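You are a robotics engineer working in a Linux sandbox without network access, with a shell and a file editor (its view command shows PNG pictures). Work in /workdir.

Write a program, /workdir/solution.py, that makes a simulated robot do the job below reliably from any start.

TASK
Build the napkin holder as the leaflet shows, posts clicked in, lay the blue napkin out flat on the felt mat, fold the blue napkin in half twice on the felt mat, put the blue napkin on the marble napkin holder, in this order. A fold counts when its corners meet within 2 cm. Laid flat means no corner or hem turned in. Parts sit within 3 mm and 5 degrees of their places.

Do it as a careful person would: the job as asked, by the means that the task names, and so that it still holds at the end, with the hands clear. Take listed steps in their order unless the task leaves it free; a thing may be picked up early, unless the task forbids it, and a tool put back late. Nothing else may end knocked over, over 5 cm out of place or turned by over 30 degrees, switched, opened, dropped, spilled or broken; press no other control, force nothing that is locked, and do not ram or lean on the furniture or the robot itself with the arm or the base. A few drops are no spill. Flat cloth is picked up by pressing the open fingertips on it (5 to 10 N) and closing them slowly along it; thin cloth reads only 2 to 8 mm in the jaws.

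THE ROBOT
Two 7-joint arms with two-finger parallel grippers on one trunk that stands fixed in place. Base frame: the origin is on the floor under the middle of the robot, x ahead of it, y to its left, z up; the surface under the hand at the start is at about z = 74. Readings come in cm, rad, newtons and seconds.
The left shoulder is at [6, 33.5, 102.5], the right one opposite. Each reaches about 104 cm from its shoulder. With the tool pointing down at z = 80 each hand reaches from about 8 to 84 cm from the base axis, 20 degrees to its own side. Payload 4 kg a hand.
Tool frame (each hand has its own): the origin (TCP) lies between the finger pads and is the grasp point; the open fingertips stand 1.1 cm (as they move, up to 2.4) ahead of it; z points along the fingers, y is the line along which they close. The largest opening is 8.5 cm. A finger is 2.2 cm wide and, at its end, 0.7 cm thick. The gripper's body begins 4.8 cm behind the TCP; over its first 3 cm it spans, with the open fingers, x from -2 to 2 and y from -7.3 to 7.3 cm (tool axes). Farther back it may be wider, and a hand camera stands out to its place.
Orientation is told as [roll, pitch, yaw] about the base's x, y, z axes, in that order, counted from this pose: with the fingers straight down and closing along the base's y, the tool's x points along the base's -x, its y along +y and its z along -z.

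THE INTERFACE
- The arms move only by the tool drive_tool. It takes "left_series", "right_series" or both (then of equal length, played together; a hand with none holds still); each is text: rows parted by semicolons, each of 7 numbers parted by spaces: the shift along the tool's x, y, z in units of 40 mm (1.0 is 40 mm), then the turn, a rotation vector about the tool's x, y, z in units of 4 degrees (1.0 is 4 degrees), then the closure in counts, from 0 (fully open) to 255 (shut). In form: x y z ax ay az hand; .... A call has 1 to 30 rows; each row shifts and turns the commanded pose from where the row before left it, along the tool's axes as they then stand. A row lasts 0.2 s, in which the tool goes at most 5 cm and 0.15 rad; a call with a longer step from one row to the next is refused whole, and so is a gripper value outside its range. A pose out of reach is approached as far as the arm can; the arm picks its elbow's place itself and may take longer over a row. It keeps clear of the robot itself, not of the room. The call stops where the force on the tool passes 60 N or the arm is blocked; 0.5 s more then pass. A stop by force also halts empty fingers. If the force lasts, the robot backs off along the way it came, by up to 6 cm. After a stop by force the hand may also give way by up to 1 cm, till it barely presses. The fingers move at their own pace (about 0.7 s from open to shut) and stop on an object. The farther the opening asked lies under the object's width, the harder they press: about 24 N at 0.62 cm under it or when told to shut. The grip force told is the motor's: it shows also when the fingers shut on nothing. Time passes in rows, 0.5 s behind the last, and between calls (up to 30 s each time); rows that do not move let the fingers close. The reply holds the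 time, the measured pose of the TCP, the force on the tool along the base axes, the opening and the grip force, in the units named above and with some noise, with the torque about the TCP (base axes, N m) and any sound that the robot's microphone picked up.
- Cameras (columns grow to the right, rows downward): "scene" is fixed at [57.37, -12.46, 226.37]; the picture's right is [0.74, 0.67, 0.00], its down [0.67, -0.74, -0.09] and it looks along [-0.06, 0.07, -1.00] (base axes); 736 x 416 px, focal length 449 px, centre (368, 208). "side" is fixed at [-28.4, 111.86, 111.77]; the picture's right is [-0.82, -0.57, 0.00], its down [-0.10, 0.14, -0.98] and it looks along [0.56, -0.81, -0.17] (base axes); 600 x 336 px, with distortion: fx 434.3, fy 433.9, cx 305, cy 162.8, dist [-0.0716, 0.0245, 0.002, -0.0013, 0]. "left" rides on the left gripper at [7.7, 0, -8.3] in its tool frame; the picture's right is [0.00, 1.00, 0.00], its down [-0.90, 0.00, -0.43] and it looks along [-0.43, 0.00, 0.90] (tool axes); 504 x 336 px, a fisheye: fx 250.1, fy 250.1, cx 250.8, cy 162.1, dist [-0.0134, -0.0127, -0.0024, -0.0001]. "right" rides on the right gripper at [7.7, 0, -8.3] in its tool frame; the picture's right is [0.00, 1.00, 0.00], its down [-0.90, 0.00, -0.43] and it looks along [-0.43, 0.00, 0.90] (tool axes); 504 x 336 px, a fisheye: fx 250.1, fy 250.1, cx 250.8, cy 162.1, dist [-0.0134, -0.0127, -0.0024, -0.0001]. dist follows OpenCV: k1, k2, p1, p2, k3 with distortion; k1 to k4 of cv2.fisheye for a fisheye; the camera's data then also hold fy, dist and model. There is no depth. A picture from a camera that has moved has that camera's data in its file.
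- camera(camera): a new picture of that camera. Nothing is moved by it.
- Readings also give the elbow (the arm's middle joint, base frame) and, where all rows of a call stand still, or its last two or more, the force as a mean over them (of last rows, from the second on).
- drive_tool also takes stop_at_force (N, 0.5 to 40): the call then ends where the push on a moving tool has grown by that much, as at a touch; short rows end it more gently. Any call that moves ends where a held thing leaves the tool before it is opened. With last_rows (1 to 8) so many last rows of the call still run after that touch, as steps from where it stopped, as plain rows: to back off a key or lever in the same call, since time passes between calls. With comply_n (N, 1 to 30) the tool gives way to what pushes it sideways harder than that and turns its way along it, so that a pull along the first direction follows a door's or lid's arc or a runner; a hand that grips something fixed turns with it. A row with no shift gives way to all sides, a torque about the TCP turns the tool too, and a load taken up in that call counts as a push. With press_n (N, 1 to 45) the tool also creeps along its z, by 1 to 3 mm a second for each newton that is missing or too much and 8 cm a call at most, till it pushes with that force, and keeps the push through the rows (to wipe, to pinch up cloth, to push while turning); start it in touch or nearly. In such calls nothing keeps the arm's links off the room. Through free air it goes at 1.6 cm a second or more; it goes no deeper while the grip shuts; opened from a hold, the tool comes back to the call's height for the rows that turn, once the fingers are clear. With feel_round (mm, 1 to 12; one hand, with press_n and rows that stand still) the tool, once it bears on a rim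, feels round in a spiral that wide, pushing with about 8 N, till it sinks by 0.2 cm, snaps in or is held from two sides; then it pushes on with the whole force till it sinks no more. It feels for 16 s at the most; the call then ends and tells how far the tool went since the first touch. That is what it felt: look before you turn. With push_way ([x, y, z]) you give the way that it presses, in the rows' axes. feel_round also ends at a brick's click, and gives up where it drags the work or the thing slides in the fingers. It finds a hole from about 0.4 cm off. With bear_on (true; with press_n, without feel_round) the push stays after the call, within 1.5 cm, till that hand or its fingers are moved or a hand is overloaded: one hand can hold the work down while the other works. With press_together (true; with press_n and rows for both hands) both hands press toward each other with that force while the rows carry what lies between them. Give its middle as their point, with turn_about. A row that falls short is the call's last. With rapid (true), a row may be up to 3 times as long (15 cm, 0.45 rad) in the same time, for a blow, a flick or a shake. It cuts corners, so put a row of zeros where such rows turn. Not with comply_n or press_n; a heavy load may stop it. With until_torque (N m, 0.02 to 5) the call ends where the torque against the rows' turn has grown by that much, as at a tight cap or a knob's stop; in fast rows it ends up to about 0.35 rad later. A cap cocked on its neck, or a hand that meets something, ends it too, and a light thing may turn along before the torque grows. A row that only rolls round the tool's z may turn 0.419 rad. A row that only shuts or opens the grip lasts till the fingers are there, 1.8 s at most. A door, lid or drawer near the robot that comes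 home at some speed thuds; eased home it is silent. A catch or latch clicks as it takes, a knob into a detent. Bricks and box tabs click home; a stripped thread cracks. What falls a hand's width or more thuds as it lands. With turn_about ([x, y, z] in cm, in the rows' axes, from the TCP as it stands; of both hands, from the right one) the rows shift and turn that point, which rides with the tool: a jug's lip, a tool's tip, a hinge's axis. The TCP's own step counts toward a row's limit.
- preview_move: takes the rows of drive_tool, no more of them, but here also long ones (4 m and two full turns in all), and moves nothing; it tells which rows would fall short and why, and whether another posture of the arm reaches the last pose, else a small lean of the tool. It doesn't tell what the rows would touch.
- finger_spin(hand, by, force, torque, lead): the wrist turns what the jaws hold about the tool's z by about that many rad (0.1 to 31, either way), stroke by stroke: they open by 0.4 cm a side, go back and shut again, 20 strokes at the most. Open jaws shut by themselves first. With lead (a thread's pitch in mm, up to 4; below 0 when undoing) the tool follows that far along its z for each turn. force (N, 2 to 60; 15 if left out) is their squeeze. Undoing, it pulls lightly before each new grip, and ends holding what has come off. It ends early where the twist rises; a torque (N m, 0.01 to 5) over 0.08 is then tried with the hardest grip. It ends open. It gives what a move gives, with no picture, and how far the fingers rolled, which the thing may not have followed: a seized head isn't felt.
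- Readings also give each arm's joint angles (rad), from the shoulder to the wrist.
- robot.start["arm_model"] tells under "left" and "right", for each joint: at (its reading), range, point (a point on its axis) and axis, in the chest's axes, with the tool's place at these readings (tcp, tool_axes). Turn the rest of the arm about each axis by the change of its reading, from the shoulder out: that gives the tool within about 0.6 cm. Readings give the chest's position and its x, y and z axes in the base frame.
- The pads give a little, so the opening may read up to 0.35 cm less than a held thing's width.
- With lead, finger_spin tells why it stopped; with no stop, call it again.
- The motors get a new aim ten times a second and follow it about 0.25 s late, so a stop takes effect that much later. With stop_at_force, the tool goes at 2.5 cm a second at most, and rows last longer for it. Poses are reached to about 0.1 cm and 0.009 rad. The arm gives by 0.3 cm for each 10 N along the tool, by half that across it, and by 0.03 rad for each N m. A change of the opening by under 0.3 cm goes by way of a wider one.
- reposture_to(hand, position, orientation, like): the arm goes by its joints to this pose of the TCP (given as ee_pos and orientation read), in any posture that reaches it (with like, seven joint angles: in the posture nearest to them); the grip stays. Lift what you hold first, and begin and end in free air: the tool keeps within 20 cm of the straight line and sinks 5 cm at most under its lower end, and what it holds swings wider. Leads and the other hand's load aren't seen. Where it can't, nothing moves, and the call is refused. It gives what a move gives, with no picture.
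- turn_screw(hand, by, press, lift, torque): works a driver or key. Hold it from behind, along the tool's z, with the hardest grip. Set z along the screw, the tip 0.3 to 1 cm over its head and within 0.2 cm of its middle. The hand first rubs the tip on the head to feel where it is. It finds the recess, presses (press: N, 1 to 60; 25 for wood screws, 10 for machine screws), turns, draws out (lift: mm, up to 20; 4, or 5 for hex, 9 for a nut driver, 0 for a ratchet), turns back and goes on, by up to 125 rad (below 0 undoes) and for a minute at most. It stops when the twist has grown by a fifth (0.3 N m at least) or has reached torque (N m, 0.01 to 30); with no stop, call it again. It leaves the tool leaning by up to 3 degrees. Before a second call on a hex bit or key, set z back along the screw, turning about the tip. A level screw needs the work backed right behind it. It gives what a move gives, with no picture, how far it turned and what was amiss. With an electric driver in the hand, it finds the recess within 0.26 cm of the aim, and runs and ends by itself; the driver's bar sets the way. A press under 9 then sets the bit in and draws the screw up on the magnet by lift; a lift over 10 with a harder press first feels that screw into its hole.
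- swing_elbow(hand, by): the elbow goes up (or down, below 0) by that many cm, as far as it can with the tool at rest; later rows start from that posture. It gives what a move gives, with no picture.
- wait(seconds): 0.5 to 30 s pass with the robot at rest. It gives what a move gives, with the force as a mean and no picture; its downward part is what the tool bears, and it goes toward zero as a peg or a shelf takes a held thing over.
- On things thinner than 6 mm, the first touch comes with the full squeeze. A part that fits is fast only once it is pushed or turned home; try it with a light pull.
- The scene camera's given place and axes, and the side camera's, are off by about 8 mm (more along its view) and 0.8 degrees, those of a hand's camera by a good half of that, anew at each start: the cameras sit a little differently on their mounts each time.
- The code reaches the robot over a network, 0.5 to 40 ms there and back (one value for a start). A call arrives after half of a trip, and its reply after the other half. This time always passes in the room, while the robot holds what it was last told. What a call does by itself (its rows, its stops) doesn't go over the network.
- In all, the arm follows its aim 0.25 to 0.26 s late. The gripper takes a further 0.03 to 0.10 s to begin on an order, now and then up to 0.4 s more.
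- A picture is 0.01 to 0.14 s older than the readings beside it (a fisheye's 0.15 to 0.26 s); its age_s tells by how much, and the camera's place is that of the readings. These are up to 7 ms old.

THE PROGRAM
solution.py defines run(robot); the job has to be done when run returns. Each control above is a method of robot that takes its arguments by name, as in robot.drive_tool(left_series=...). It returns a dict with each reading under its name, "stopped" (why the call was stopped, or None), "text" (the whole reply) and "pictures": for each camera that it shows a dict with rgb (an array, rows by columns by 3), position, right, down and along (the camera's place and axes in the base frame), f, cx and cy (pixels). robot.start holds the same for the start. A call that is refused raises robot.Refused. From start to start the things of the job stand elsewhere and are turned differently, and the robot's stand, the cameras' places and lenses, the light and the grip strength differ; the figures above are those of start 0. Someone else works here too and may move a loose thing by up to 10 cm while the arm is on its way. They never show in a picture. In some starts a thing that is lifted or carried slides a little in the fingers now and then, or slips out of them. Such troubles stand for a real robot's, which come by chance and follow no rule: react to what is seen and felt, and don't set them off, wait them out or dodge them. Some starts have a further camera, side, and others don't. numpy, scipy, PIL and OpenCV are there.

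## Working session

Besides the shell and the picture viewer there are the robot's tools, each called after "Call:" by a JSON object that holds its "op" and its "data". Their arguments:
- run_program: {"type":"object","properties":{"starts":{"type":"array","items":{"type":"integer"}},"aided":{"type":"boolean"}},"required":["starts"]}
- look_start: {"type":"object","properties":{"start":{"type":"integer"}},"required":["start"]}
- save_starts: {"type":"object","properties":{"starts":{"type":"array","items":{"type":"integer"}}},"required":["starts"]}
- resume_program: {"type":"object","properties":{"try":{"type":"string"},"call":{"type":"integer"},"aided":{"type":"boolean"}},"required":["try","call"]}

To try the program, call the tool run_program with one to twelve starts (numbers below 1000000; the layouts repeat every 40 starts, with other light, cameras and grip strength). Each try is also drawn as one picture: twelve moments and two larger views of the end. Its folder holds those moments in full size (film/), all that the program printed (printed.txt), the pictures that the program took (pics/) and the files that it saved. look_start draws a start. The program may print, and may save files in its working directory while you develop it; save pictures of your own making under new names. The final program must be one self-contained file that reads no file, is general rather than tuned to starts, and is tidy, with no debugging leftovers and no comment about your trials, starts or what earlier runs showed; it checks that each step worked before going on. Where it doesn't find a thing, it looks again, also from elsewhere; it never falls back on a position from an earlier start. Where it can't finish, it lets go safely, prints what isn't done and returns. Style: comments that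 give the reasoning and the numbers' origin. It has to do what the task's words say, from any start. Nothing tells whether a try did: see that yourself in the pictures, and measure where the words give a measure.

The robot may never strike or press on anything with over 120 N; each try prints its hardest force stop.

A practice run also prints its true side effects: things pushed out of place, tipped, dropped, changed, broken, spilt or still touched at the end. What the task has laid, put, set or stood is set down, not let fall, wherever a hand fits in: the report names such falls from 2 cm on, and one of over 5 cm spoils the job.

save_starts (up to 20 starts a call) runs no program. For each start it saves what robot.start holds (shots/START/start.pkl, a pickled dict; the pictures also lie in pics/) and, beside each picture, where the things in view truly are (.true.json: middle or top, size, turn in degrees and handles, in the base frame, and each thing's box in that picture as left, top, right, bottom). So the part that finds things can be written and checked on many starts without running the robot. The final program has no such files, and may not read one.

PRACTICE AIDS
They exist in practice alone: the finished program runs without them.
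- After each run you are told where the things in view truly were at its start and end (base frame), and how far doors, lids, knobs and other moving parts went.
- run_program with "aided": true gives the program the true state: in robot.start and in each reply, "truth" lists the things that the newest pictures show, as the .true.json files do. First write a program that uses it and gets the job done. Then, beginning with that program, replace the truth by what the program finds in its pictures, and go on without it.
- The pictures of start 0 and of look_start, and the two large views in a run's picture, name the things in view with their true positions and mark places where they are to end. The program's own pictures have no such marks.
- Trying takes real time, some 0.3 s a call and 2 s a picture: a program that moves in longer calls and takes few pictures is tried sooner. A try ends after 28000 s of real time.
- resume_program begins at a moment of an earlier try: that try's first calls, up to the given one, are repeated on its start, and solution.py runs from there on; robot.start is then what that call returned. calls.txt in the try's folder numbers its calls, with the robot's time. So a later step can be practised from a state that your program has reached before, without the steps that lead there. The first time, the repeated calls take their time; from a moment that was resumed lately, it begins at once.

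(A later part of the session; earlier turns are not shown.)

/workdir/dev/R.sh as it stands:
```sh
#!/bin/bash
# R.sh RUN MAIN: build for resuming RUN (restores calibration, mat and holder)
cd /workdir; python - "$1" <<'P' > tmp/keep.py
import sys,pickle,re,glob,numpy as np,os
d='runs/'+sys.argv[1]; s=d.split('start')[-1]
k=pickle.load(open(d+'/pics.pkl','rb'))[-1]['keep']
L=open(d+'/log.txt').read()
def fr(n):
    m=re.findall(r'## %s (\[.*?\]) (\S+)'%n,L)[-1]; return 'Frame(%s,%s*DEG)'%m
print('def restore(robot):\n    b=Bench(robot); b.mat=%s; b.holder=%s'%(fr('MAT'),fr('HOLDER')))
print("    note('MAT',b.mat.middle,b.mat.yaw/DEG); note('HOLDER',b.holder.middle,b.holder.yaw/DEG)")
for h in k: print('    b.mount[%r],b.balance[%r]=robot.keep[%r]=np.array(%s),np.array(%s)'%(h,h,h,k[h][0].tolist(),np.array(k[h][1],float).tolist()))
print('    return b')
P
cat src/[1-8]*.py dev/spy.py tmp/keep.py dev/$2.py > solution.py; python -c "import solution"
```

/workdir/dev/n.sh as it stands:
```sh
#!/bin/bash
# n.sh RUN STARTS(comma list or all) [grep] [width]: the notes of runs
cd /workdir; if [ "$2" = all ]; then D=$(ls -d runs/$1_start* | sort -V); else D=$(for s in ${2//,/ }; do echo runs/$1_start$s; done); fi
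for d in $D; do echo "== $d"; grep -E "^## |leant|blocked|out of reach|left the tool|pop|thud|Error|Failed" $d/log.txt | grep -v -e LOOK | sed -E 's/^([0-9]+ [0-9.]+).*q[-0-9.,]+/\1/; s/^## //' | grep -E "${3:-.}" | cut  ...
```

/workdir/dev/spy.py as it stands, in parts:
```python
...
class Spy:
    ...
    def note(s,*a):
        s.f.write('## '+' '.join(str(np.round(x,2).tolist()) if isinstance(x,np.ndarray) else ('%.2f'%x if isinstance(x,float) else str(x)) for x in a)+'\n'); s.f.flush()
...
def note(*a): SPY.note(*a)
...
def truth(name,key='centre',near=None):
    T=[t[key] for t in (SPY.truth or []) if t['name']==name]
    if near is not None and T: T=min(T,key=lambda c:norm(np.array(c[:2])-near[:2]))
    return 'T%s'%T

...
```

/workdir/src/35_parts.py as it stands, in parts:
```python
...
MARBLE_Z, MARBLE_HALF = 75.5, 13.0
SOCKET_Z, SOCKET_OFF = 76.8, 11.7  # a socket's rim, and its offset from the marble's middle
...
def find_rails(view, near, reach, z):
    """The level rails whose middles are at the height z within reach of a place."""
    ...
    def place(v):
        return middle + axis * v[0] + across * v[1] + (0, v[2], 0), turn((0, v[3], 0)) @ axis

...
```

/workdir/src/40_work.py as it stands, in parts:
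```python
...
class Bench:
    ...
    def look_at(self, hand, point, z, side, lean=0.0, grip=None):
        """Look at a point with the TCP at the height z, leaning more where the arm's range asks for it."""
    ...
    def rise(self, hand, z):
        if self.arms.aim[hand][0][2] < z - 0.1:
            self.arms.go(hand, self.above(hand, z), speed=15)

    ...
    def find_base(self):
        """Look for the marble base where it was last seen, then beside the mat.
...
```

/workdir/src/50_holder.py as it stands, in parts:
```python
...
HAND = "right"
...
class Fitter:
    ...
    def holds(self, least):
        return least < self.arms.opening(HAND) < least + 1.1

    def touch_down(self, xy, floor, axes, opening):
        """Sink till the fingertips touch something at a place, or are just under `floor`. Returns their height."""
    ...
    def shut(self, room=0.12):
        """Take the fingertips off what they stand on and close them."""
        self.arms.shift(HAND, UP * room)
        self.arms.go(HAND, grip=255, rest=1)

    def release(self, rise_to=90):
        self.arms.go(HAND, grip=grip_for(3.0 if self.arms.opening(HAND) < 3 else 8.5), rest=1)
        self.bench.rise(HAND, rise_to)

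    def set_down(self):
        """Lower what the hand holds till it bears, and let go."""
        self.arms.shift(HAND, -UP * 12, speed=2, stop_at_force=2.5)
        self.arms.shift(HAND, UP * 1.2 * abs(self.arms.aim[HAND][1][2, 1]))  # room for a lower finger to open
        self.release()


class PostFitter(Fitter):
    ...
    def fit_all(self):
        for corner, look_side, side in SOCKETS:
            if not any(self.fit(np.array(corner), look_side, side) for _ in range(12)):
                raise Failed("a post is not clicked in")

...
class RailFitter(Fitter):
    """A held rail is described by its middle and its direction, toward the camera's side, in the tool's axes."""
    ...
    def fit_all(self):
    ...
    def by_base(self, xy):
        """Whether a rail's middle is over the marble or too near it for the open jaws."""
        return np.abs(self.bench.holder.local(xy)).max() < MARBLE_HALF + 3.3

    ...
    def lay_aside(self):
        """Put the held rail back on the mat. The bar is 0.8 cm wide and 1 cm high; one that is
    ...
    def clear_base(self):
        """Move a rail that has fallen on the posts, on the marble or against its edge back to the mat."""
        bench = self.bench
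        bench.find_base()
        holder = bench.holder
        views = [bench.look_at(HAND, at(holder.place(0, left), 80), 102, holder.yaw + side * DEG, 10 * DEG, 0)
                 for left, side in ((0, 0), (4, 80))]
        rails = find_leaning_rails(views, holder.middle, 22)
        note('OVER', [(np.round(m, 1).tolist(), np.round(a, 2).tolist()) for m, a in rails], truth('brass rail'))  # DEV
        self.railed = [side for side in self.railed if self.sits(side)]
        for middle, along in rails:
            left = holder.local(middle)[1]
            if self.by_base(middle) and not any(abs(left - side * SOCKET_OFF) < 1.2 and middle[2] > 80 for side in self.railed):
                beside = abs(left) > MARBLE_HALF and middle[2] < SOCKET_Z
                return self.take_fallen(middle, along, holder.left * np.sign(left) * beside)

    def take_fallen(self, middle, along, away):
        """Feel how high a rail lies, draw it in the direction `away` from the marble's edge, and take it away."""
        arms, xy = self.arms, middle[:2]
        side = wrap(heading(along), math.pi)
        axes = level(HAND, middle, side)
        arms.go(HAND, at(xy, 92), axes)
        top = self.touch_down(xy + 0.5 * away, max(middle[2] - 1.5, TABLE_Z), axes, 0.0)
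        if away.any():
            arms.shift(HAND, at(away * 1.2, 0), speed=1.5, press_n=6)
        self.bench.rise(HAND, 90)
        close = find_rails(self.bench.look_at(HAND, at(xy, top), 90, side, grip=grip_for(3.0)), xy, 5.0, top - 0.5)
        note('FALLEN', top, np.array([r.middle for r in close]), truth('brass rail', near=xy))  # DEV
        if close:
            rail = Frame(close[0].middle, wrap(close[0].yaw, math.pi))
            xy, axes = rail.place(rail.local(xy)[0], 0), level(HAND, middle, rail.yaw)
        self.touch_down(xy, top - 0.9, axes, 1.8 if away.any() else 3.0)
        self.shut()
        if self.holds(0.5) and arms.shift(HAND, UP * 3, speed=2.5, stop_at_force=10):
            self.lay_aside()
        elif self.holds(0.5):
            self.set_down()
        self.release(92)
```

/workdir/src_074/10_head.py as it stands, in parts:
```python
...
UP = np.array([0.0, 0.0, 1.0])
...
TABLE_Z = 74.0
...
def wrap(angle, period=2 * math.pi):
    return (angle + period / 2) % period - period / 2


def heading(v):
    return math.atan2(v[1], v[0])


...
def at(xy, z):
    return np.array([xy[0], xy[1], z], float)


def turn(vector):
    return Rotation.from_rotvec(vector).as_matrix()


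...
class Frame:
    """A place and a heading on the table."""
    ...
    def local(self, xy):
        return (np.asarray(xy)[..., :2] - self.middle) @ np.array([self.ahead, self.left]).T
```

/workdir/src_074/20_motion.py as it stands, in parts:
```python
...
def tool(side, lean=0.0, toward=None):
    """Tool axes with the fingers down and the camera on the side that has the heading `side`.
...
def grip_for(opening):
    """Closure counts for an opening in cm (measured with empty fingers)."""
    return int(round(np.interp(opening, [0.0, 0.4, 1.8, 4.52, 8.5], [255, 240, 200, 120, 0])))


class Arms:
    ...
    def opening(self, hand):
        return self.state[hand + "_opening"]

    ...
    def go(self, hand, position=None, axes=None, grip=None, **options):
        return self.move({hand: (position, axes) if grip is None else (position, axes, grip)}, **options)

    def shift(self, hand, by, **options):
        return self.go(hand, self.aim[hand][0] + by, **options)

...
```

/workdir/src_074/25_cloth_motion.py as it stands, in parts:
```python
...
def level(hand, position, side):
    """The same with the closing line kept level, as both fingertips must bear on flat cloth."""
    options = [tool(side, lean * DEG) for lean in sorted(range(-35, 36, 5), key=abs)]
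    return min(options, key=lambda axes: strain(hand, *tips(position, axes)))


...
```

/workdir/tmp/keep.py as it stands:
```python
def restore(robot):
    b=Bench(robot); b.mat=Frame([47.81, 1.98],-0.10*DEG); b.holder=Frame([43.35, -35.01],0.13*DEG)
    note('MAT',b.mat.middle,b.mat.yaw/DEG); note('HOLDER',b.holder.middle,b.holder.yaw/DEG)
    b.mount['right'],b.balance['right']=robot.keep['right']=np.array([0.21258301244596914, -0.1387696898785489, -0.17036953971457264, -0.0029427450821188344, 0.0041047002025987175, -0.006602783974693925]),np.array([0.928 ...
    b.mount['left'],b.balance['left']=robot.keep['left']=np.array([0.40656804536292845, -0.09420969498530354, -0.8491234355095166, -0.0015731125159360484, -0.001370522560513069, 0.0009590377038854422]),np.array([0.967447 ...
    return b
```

```bash
cd /workdir && python - <<'E'
s=open('src/50_holder.py').read()
old=s[s.index("        for middle, along in rails:\n            left = holder.local(middle)[1]"):]
new='''        for middle, along in rails:
            left, rail = holder.local(middle)[1], Frame(middle, wrap(heading(along), math.pi))
            if self.by_base(middle) and not any(abs(left - side * SOCKET_OFF) < 1.2 and middle[2] > 80 for side in self.railed):
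                beside = abs(left) > MARBLE_HALF and middle[2] < SOCKET_Z
                return self.draw_out(rail) if beside and left > 0 else self.take_fallen(rail, middle[2], beside)

    def draw_out(self, rail):
        """No finger fits between the marble and a rail that lies in the gap beside the mat. So the rail is
        drawn along the gap till its far eye is past the marble's corner, and that eye is lifted onto the mat."""
        arms = self.arms
        axes = tool(rail.yaw + math.pi)
        slide = MARBLE_HALF + 2.0 - self.bench.holder.local(rail.place(SOCKET_OFF, 0))[0]
        arms.go(HAND, at(rail.middle, 92), axes)
        self.touch_down(rail.place(0, 0.4), TABLE_Z + 0.5, axes, 0.0)
        arms.shift(HAND, at(rail.ahead * slide, 0), speed=2, press_n=6)
        self.bench.rise(HAND, 88)
        self.touch_down(rail.place(SOCKET_OFF + slide, 0), TABLE_Z, axes, 3.2)
        self.shut()
        note('EYE GRIP', slide, arms.opening(HAND))  # DEV
        if arms.opening(HAND) > 0.5 and arms.shift(HAND, UP * 1.0, speed=2.5, stop_at_force=8):
            arms.go(HAND, arms.aim[HAND][0] + at(rail.left * 6, 0), turn(UP * 3 / SOCKET_OFF) @ axes, stop_at_force=8)
            self.set_down()
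        self.release(92)

    def take_fallen(self, rail, z, beside):
        """Feel how high a rail lies and take it away. One that lies beside the marble is first drawn off it."""
        arms, xy = self.arms, rail.middle
        axes, away = level(HAND, at(xy, z), rail.yaw), -rail.left * beside
        arms.go(HAND, at(xy, 92), axes)
        top = self.touch_down(xy + 0.5 * away, max(z - 1.5, TABLE_Z), axes, 0.0)
        if beside:
            arms.shift(HAND, at(away * 1.4, 0), speed=1.5, press_n=6)
        self.bench.rise(HAND, 90)
        close = find_rails(self.bench.look_at(HAND, at(xy, top), 90, rail.yaw, grip=grip_for(3.0)), xy, 6.0, top - 0.5)
        note('FALLEN', top, np.array([r.middle for r in close]), truth('brass rail', near=xy))  # DEV
        if close:
            rail = Frame(close[0].middle, wrap(close[0].yaw, math.pi))
            xy, axes = rail.place(rail.local(xy)[0], 0), level(HAND, at(xy, z), rail.yaw)
        self.touch_down(xy + 0.3 * away, top - 0.9, axes, 2.0 if beside else 3.0)
        self.shut()
        if self.holds(0.5) and arms.shift(HAND, UP * 3, speed=2.5, stop_at_force=10):
            self.lay_aside()
        elif self.holds(0.5):
            self.set_down()
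        self.release(92)
'''
s=s.replace(old,new)
open('src/50_holder.py','w').write(s)
E
cat > dev/m13.py <<'E'

LIMIT=800
def main(robot):
    b=restore(robot); F=RailFitter(b); F.railed=[-1]; F.clear_base(); F.fit_all()
    b.find_base(); note('DONE',robot.n,b.arms.state['clock'],truth('brass rail'))
E
dev/R.sh 076_start15 m13
```

```text
(no output)
```

Call:
{"op": "resume_program", "data": {"try": "076_start15", "call": 345, "aided": true}}

```text
start 15: the program ran to its end; ended at 576 s after 79 calls; force stops 0; side effects: none; picture: runs/078_start15/film.png
truly, at the start (base frame, cm): brass rail middle [50.8, -19.1, 75.0], turned 3.0 degrees; brass rail middle [54.7, -10.0, 75.0], turned 13.0 degrees; brass post middle [70.5, -27.2, 78.3], turned 81.0 degrees; brass post middle [69.7, -32.7, 78.3], turned 81.0 degrees; brass post middle [68.8, -38.1, 78.3], turned 81.0 degrees; brass post middle [68.0, -43.5, 78.3], turned 81.0 degrees; blue napkin middle [57.6, 32.2, 76.0], its own corners [[50.0, 33.7, 75.5], [54.3, 21.9, 74.2], [57.6, 33.1, 79.1], [58.6, 44.2, 74.3]], 20% lying open; felt mat top [52.8, -3.0, 74.5], turned -90.0 degrees; marble napkin holder top [48.5, -40.0, 75.5], turned -90.0 degrees; napkin holder middle [48.5, -40.0, 75.4], turned -90.0 degrees; post block middle [69.3, -35.4, 74.8], turned -9.0 degrees; napkin holder leaflet middle [84.4, -34.7, 87.3], turned -90.0 degrees
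truly, at the end (base frame, cm): brass rail middle [48.6, -51.7, 82.3], turned 0.0 degrees; brass rail middle [48.5, -28.3, 82.3], turned 0.0 degrees; brass post middle [36.8, -28.3, 79.5], turned 14.0 degrees; brass post middle [60.2, -28.3, 79.5], turned 77.0 degrees; brass post middle [36.8, -51.7, 79.5], turned 16.0 degrees; brass post middle [60.2, -51.7, 79.5], turned 81.0 degrees; blue napkin middle [57.6, 32.2, 76.0], its own corners [[50.0, 33.7, 75.5], [54.3, 21.9, 74.2], [57.6, 33.1, 79.1], [58.6, 44.2, 74.3]], 20% lying open; felt mat top [52.8, -3.0, 74.5], turned -90.0 degrees; marble napkin holder top [48.5, -40.0, 75.5], turned -90.0 degrees; napkin holder middle [48.5, -40.0, 75.4], turned -90.0 degrees; post block middle [69.4, -35.2, 74.8], turned -9.0 degrees; brass band middle [51.0, 69.0, 74.6], turned -90.0 degrees; napkin holder leaflet middle [84.4, -34.7, 87.3], turned -90.0 degrees
```

```bash
cd /workdir; dev/n.sh 078 15 "OVER|EYE|RAILS|ON|DONE|Err|FALLEN" 150
```

```text
== runs/078_start15
OVER [([50.4, -51.7, 82.4], [1.0, 0.0, 0.02]), ([50.2, -25.3, 75.0], [1.0, 0.01, -0.04])] T[[48.6, -51.7, 82.3], [49.9, -25.3, 74.5]]
EYE GRIP 1.60 1.69
RAILS [[51.61, -22.26]] T[[48.6, -51.7, 82.3], [51.6, -22.3, 75.0]]
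EYE [60.24, -31.6, 85.29] [60.24, -31.7, 85.29] FAR [60.27, -28.16] [60.3, -28.17] T[48.5, -31.7, 85.3]
ON True 0.20 T[48.5, -28.3, 82.3]
DONE 79 576.20 T[[48.6, -51.7, 82.3], [48.5, -28.3, 82.3]]
```

```bash
cd /workdir && cat src/37_outline.py src/70_fold.py
```

```text
# ---------------------------------------------------------------------------------------------
# Finding the napkin
# ---------------------------------------------------------------------------------------------

EDGE = 36.6  # the napkin's edge, measured lying flat
Corner = namedtuple("Corner", "xy inward angle")


class Outline:
    """The napkin's outline as seen from straight above."""

    def __init__(self, grid, mask, unseen):
        self.grid, self.mask = grid, mask
        self.cells = grid.place(np.argwhere(mask))
        self.middle = self.cells.mean(0)
        self.share = len(self.cells) * grid.step ** 2 / EDGE ** 2  # of the flat napkin's area
        rim = max(cv2.findContours(mask.astype(np.uint8), cv2.RETR_EXTERNAL, cv2.CHAIN_APPROX_NONE)[0], key=len)
        rim = ndimage.gaussian_filter1d(grid.place(rim[:, 0, ::-1]), 1.5, axis=0, mode="wrap")
        run = np.r_[0, np.cumsum(np.linalg.norm(np.diff(rim, axis=0), axis=1))]
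        self.rim = np.stack([np.interp(np.arange(0, run[-1], 0.1), run, rim[:, k]) for k in (0, 1)], axis=1)
        self.cut = self.rim[grid.sample(ndimage.binary_dilation(unseen, iterations=3), self.rim) > 0.5]

    def covers(self, xy):
        return self.grid.sample(self.mask, np.atleast_2d(xy)) > 0.5

    @cached_property
    def corners(self):
        """Where the rim turns outward sharply, judged over 4 cm to either side."""
        before, after = (np.roll(self.rim, k, axis=0) - self.rim for k in (40, -40))
        before, after = (v / np.maximum(np.linalg.norm(v, axis=1, keepdims=True), 1e-9) for v in (before, after))
        angle = np.arccos(np.clip((before * after).sum(1), -1, 1))
        inward = before + after
        inward /= np.maximum(np.linalg.norm(inward, axis=1, keepdims=True), 1e-9)
        angle[~self.covers(self.rim + inward * 1.2)] = math.pi
        sharpest = (angle == ndimage.minimum_filter1d(angle, 61, mode="wrap")) & (angle < 135 * DEG)
        return [Corner(self.rim[k], inward[k], angle[k]) for k in np.flatnonzero(sharpest)]

    @cached_property
    def box(self):
        """The smallest rectangle round the outline, turned less than 45 degrees from the base's axes."""
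        middle, _, degrees = cv2.minAreaRect(self.rim.astype(np.float32))
        return Frame(middle, wrap(degrees * DEG, math.pi / 2))

    @cached_property
    def size(self):
        return np.ptp(self.box.local(self.rim), axis=0)

    def end(self, ahead, left):
        """The point of the rim that reaches farthest into one corner of that rectangle."""
        return self.rim[np.argmax(self.box.local(self.rim) @ (ahead, left))]

    @cached_property
    def ends(self):
        return np.array([self.end(*signs) for signs in ((1, 1), (-1, 1), (-1, -1), (1, -1))])

    def nearest(self, xy):
        return self.rim[np.argmin(np.linalg.norm(self.rim - xy, axis=1))]

    @cached_property
    def dent(self):
        """How far the rim strays from straight lines between its four ends."""
        inside = [(self.rim - a) @ left_of(unit(b - a)) for a, b in zip(self.ends, np.roll(self.ends, -1, axis=0))]
        return float(np.abs(np.min(inside, axis=0)).max())

    def tip(self, direction):
        """The corner that stands out farthest in a direction."""
        end = self.rim[np.argmax(self.rim @ direction)]
        near = [corner for corner in self.corners if norm(corner.xy - end) < 3]
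        if near:
            return min(near, key=lambda corner: norm(corner.xy - end))
        return Corner(end, unit(self.cells[np.linalg.norm(self.cells - end, axis=1) < 5].mean(0) - end), 150 * DEG)


def find_napkin(views, near, half, z):
    """The outline of the largest blue patch on the level z, or None."""
    grid = Grid(near, half, 0.15 if np.max(half) > 15 else 0.08)
    flats = [view.flatten(view.blue, grid, z) for view in views]
    least = np.min([np.where(known, flat, 9) for flat, known in flats], axis=0)
    blue = grid.blur(np.where(least > 8, 0, np.clip(least, 0, 1)), 0.12) > 0.5
    labels, count = ndimage.label(ndimage.binary_opening(blue, iterations=1))
    if count == 0:
        return None
    mask = ndimage.binary_fill_holes(labels == 1 + np.argmax(np.bincount(labels.ravel())[1:]))
    return Outline(grid, mask, least > 8) if mask.sum() * grid.step ** 2 > 6 else None



# ---------------------------------------------------------------------------------------------
# Folding the napkin and putting it on the holder
# ---------------------------------------------------------------------------------------------

HALF = EDGE / 2
HEM_FLAP, BACK_FLAP = 2.6, 6.3  # so much cloth stands up between the jaws when they clamp the hems or the back
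FEED = 1.5
BEYOND = 1.4  # so far outside the edge the second finger waits


class Folder(Cloth):
    """A pinch takes the upper layer alone. To hold several, one hand pins them with one finger, the other
    hand raises their edge against that finger, and the second finger shuts on them: a clamp."""

    def is_folded(self, outline, size):
        """A layer that falls short by some length leaves the other one longer by half of it."""
        note('FOLDED?', self.bench.robot.n, outline.size, outline.share * EDGE ** 2 / np.prod(size), outline.dent, napkin(), fold_gaps())  # DEV
        return np.all(outline.size < np.array(size) + 2.5) and outline.share * EDGE ** 2 > 0.85 * np.prod(size)

    def first_fold(self, outline):
        """Lift the napkin by the middles of its side hems: both halves hang alike, and are drawn down as one.

        The crease ends on the far side, and the right hand keeps its end. Returns the outline, or None.
        """
        arms, mat, box = self.arms, self.mat, outline.box
        spots = {}
        for hand in HANDS:
            hem = outline.nearest((outline.end(1, SIDE[hand]) + outline.end(-1, SIDE[hand])) / 2)
            spots[hand] = (hem - box.left * SIDE[hand] * 1.3, tool(box.yaw + math.pi / 2))
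            self.side[hand] = 0.0
        self.bench.rise("right", 92)
        arms.move({hand: (at(xy, 95), axes) for hand, (xy, axes) in spots.items()})
        self.pinch(spots)
        if not all(map(self.holds_firmly, HANDS)):
            self.unpinch(HANDS)
            return None
        span, axes = self.span(), tool(mat.yaw + math.pi / 2)
        crease = max(60 - mat.middle[0], 1.5)  # where both hands reach the second fold, with the hems on the mat
        aside = np.clip(mat.local(self.bench.holder.middle)[1] + 38.3, 1.3, 5)  # and the knuckles keep off the holder

        def both(ahead, height):
            return {hand: tips(at(mat.place(ahead, aside + SIDE[hand] * span / 2), MAT_Z + height), axes) for hand in HANDS}

        # The way down runs flat enough to keep the hems trailing, so that they can't curl under.
        if not (self.follow([both(0, 10), both(0, 20), both(crease - 22, 20)], 12, rest=4)
                and self.follow([both(crease - back, height) for back, height in ((20, 16), (14, 9), (6, 3.5), (0, 0.7))],
                                10, rest=2)):
            return None
        self.slip_off("left", mat.ahead, 2.5)
        outline = self.overview("left", mat.place(crease - 15, 3), 100)
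        return outline if self.is_folded(outline, (HALF, EDGE)) else None

    def slip_off(self, hand, direction, length, climb=0.0):
        """Open a hand while it moves on, so that the trailing finger doesn't push the cloth back."""
        position, axes = self.arms.aim[hand]
        self.arms.play({hand: [(position + at(direction, climb) * s, axes, grip_for(min(2 * s, 2.0)))
                               for s in np.arange(0.5, length + 0.1, 0.5)]}, lambda: True)
        self.lift_off([hand])
        del self.side[hand]

    def pin(self, hand, edge, inward, flap, axes, feed=0.0):
        """Bear on all layers with the inner finger, `flap` from their edge; the other one just clears the felt.

        The finger first slides inward by `feed`, and takes the upper layer along.
        """
        opening = flap + BEYOND
        axes = tilt(axes, inward, -0.18 / opening)
        self.land({hand: (edge + inward * (flap - opening / 2 - feed), axes)}, opening, 2)
        if feed:
            self.arms.shift(hand, at(inward * feed, 0), speed=2, press_n=2)
        self.arms.go(hand, rest=3, press_n=5.5, bear_on=True)
        note('PINNED', gaps_now(0))  # DEV

    def clamp(self, hand, inward, flap):
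        """Shut the outer finger on the layers that stand up beside the pinning one."""
        arms, opening = self.arms, flap + BEYOND
        position, axes = arms.aim[hand]
        self.side[hand], path = 0.0, []
        for k in np.r_[np.linspace(0, 1, 3 + round(1.2 * opening))[1:], 1, 1, 1]:
            rise = tip_ahead(opening * (1 - k)) - tip_ahead(opening) + 0.25 * k ** 2
            path.append((position + at(inward * k * opening / 2, rise), axes, grip_for(opening * (1 - k))))
        arms.play({hand: path}, lambda: True)
        note('SHUT', arms.opening("left"), arms.opening("right"), gaps_now(1))  # DEV
        return self.holds(hand)

    def second_fold(self, outline):
        """Carry the right half over onto the left one, by the crease's end and both near corners."""
        arms = self.arms
        near_right, near_left = outline.end(-1, -1), outline.end(-1, 1)
        hem = Frame(near_right, heading(near_left - near_right) - math.pi / 2)
        width, left, ahead = norm(near_left - near_right), at(hem.left, 0), at(hem.ahead, 0)
        pin, held, upright = at(hem.place(1.6, HEM_FLAP), MAT_Z + 0.1), self.fingertips("right"), tool(hem.yaw, 20 * DEG)

        def turned(part):
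            """The right hand turns half round with its end of the crease; at first it leans away from the left one."""
            return tilt(tool(hem.yaw + math.pi * (0.5 - part)), hem.ahead, -10 * DEG * (1 - part))

        arms.go("right", *tips(held + UP * 0.6, turned(0)), speed=8)
        arms.go("left", *tips(at(hem.place(1.6, 14), MAT_Z + 7), upright, grip_for(4.0)))  # under the right forearm
        self.pin("left", hem.place(1.6, 0), hem.left, HEM_FLAP, upright)
        reach = norm(pin - held)
        raised = [{"right": tips(pin + left * s + UP * z + ahead * math.sqrt(reach ** 2 - s ** 2 - z ** 2), turned(part))}
                  for s, z, part in ((-1, 4, 0), (2, 7, 0.2), (5, 8, 0.4), (8, 7, 0.5))]
        if not (self.follow(raised, 8, rest=2) and self.clamp("left", hem.left, HEM_FLAP)):
            self.side.setdefault("left", 0.0)
            return None
        # Each grip goes to its mirror image.
        starts = {"left": pin[:2], "right": held[:2]}
        ends = {hand: xy + hem.left * (width - 2 * hem.local(xy)[1]) for hand, xy in starts.items()}
        goals = []
        for k, height, part in ((0.25, 8, 0.5), (0.5, 10, 0.65), (0.75, 5.5, 0.9), (0.92, 2.4, 1), (1, 1.7, 1)):
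            places = {hand: at(starts[hand] + (ends[hand] - starts[hand]) * k, MAT_Z + height) for hand in HANDS}
            places["right"] -= ahead * 1.2 * min(1, (part - 0.5) * 2)  # the ridge in its jaws has turned round too
            leans = [tilt(turned(part), way(outward("right", places["right"])), lean * DEG) for lean in range(0, 31, 5)]
            goals.append({"left": tips(places["left"], tilt(upright, -hem.left, 50 * DEG * (part - 0.5))),
                          "right": tips(places["right"], min(leans, key=lambda axes: strain("right", *tips(places["right"], axes))))})
        if not self.follow(goals, 10, rest=2):
            return None
        note('DOWN2', self.bench.robot.n, gaps_now(1))  # DEV
        self.slip_off("left", hem.left, 3.0, 0.3)
        self.slip_off("right", hem.ahead, 2.5)
        self.bench.find_base()
        outline = self.overview("left", hem.place(7, width * 0.75), 94)
        return outline if self.is_folded(outline, (HALF, HALF)) else None

    def clamp_back(self, outline):
        """Clamp all four layers with the right hand; the left one raises the back by its near end."""
        arms, box = self.arms, outline.box
        back = outline.nearest((outline.end(-1, -1) + outline.end(1, -1)) / 2) + box.ahead * 0.5
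        spot = outline.nearest(outline.end(-1, -1) + box.ahead * 2.0) + box.left * (2.6 - PINCH / 2)
        helping, holding = tilt(tool(box.yaw + math.pi, -25 * DEG), box.left, 3 * DEG), tool(box.yaw, -5 * DEG)
        arms.straighten("left", SWIVEL["left"], 0.3)
        arms.go("left", *tips(at(spot, MAT_Z + 7), helping, grip_for(PINCH)))
        arms.go("right", *tips(at(back - box.left * 12 + box.ahead * 3, MAT_Z + 14), holding, 0))
        self.pin("right", back, box.left, BACK_FLAP, holding, FEED)
        # The inner finger pushes a little toward the hems, or the pinch would draw the upper layer from them.
        self.side["left"] = 0.0
        self.pinch({"left": (spot, helping)}, 5, at(box.left, 0) * (PINCH / 2 + 0.6))
        note('HELP', gaps_now(0))  # DEV
        start = arms.aim["left"][0]
        raised = [{"left": (start + at(box.left * left + box.ahead * ahead, up), None)}
                  for left, ahead, up in ((0.3, 0.2, 2), (1.5, 0.6, 3.8), (3.1, 1.0, 4.6))]
        clamped = self.follow(raised, 6, rest=2) and self.clamp("right", box.left, BACK_FLAP)
        self.side.setdefault("right", 0.0)
        arms.go("left", grip=grip_for(2.5), rest=1)
        del self.side["left"]
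        arms.shift("left", at(-box.ahead * 4, 7), speed=12)
        self.bench.park("left")
        return clamped

    def put_on_holder(self, outline):
        """Carry the folded napkin by its back to the holder and draw it down on the marble. True if it lies well.

        Cloth catches on the rails, so it comes in between the near posts. It first hangs beyond the
        table, whose edge then turns all its hems back alike.
        """
        arms, holder = self.arms, self.bench.holder
        if not self.clamp_back(outline):
            return False
        start, yaw, line = self.fingertips("right"), outline.box.yaw, 0.7  # the open side spreads wider
        lifted = [(start + at(outline.box.left * left, up), tool(yaw)) for left, up in ((1, 3.5), (2, 8.5))]
        lifted += [(at(self.mat.place(-3, 3), MAT_Z + 15), tool(yaw)), (at(holder.place(0, 24), 100), tool(holder.yaw))]
        axes = tool(holder.yaw + math.pi / 2)

        def over(ahead, z, lean=0.0, left=line):
            return at(holder.place(ahead, left), z), tilt(axes, -holder.ahead, lean * DEG)

        for way_points, speed in ((lifted, 10), ([over(-22, 100, 25), over(-22, 86.5, 25)], 15),
                                  ([over(-13, 86.5, 10), over(-8, 86), over(-2, 82), over(3.8, MARBLE_Z + 1)], 7)):
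            if not self.follow([{"right": tips(*pose)} for pose in way_points], speed, rest=2):
                return False
            note('STAGE', gaps_now(0))  # DEV
        note('DOWN3', self.bench.robot.n, gaps_now(1))  # DEV
        # The hand wipes forward as it rises, so that the flap falls that way.
        position = arms.aim["right"][0]
        arms.play({"right": [(position + at(holder.ahead * ahead, up), tilt(axes, -holder.ahead, lean * DEG), grip_for(opening))
                             for ahead, up, lean, opening in ((0.5, 0.2, 7, 1.2), (1.2, 0.5, 14, 1.8), (1.8, 1.4, 15, 2), (2.6, 2.7, 15, 2),
                                                              (3.6, 4, 15, 2), (4.8, 5, 15, 2), (6, 6, 15, 2), (7, 7.5, 15, 2))]},
                  lambda: True)
        del self.side["right"]
        outline = self.on_holder()
        return bool(outline) and self.is_folded(outline, (HALF, HALF)) and np.abs(holder.local(outline.rim)).max() < MARBLE_HALF

    def on_holder(self):
        """The outline of what lies on the marble."""
        holder = self.bench.holder
        self.bench.rise("right", 92)
        view = self.bench.look_at("right", at(holder.middle, MARBLE_Z), 96, holder.yaw, 20 * DEG, 0)
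        outline = find_napkin([view], holder.middle, 20, MARBLE_Z + 0.3)
        note('PUT', outline and holder.local(outline.box.middle), outline and outline.box.yaw / DEG)  # DEV
        return outline

    def fetch_back(self):
        """If the napkin lies on the holder, bring it to the mat again."""
        holder = self.bench.holder
        self.bench.park("left")
        for depth in (0.0, 1.5, 3.0):
            outline = self.on_holder()
            cells = outline.cells[np.abs(holder.local(outline.cells)).max(1) < 9] if outline else []
            if len(cells) * 0.15 ** 2 < 25:
                return
            xy = holder.place(*np.clip(holder.local(cells.mean(0)) + (depth, 0), -4, 4))
            self.side["right"] = 0.0
            self.arms.go("right", *tips(at(xy, 90), tool(holder.yaw), grip_for(PINCH)))
            self.pinch({"right": (xy, tool(holder.yaw))})
            if self.holds("right"):
                self.draw_out("right")
            self.release(["right"])
```

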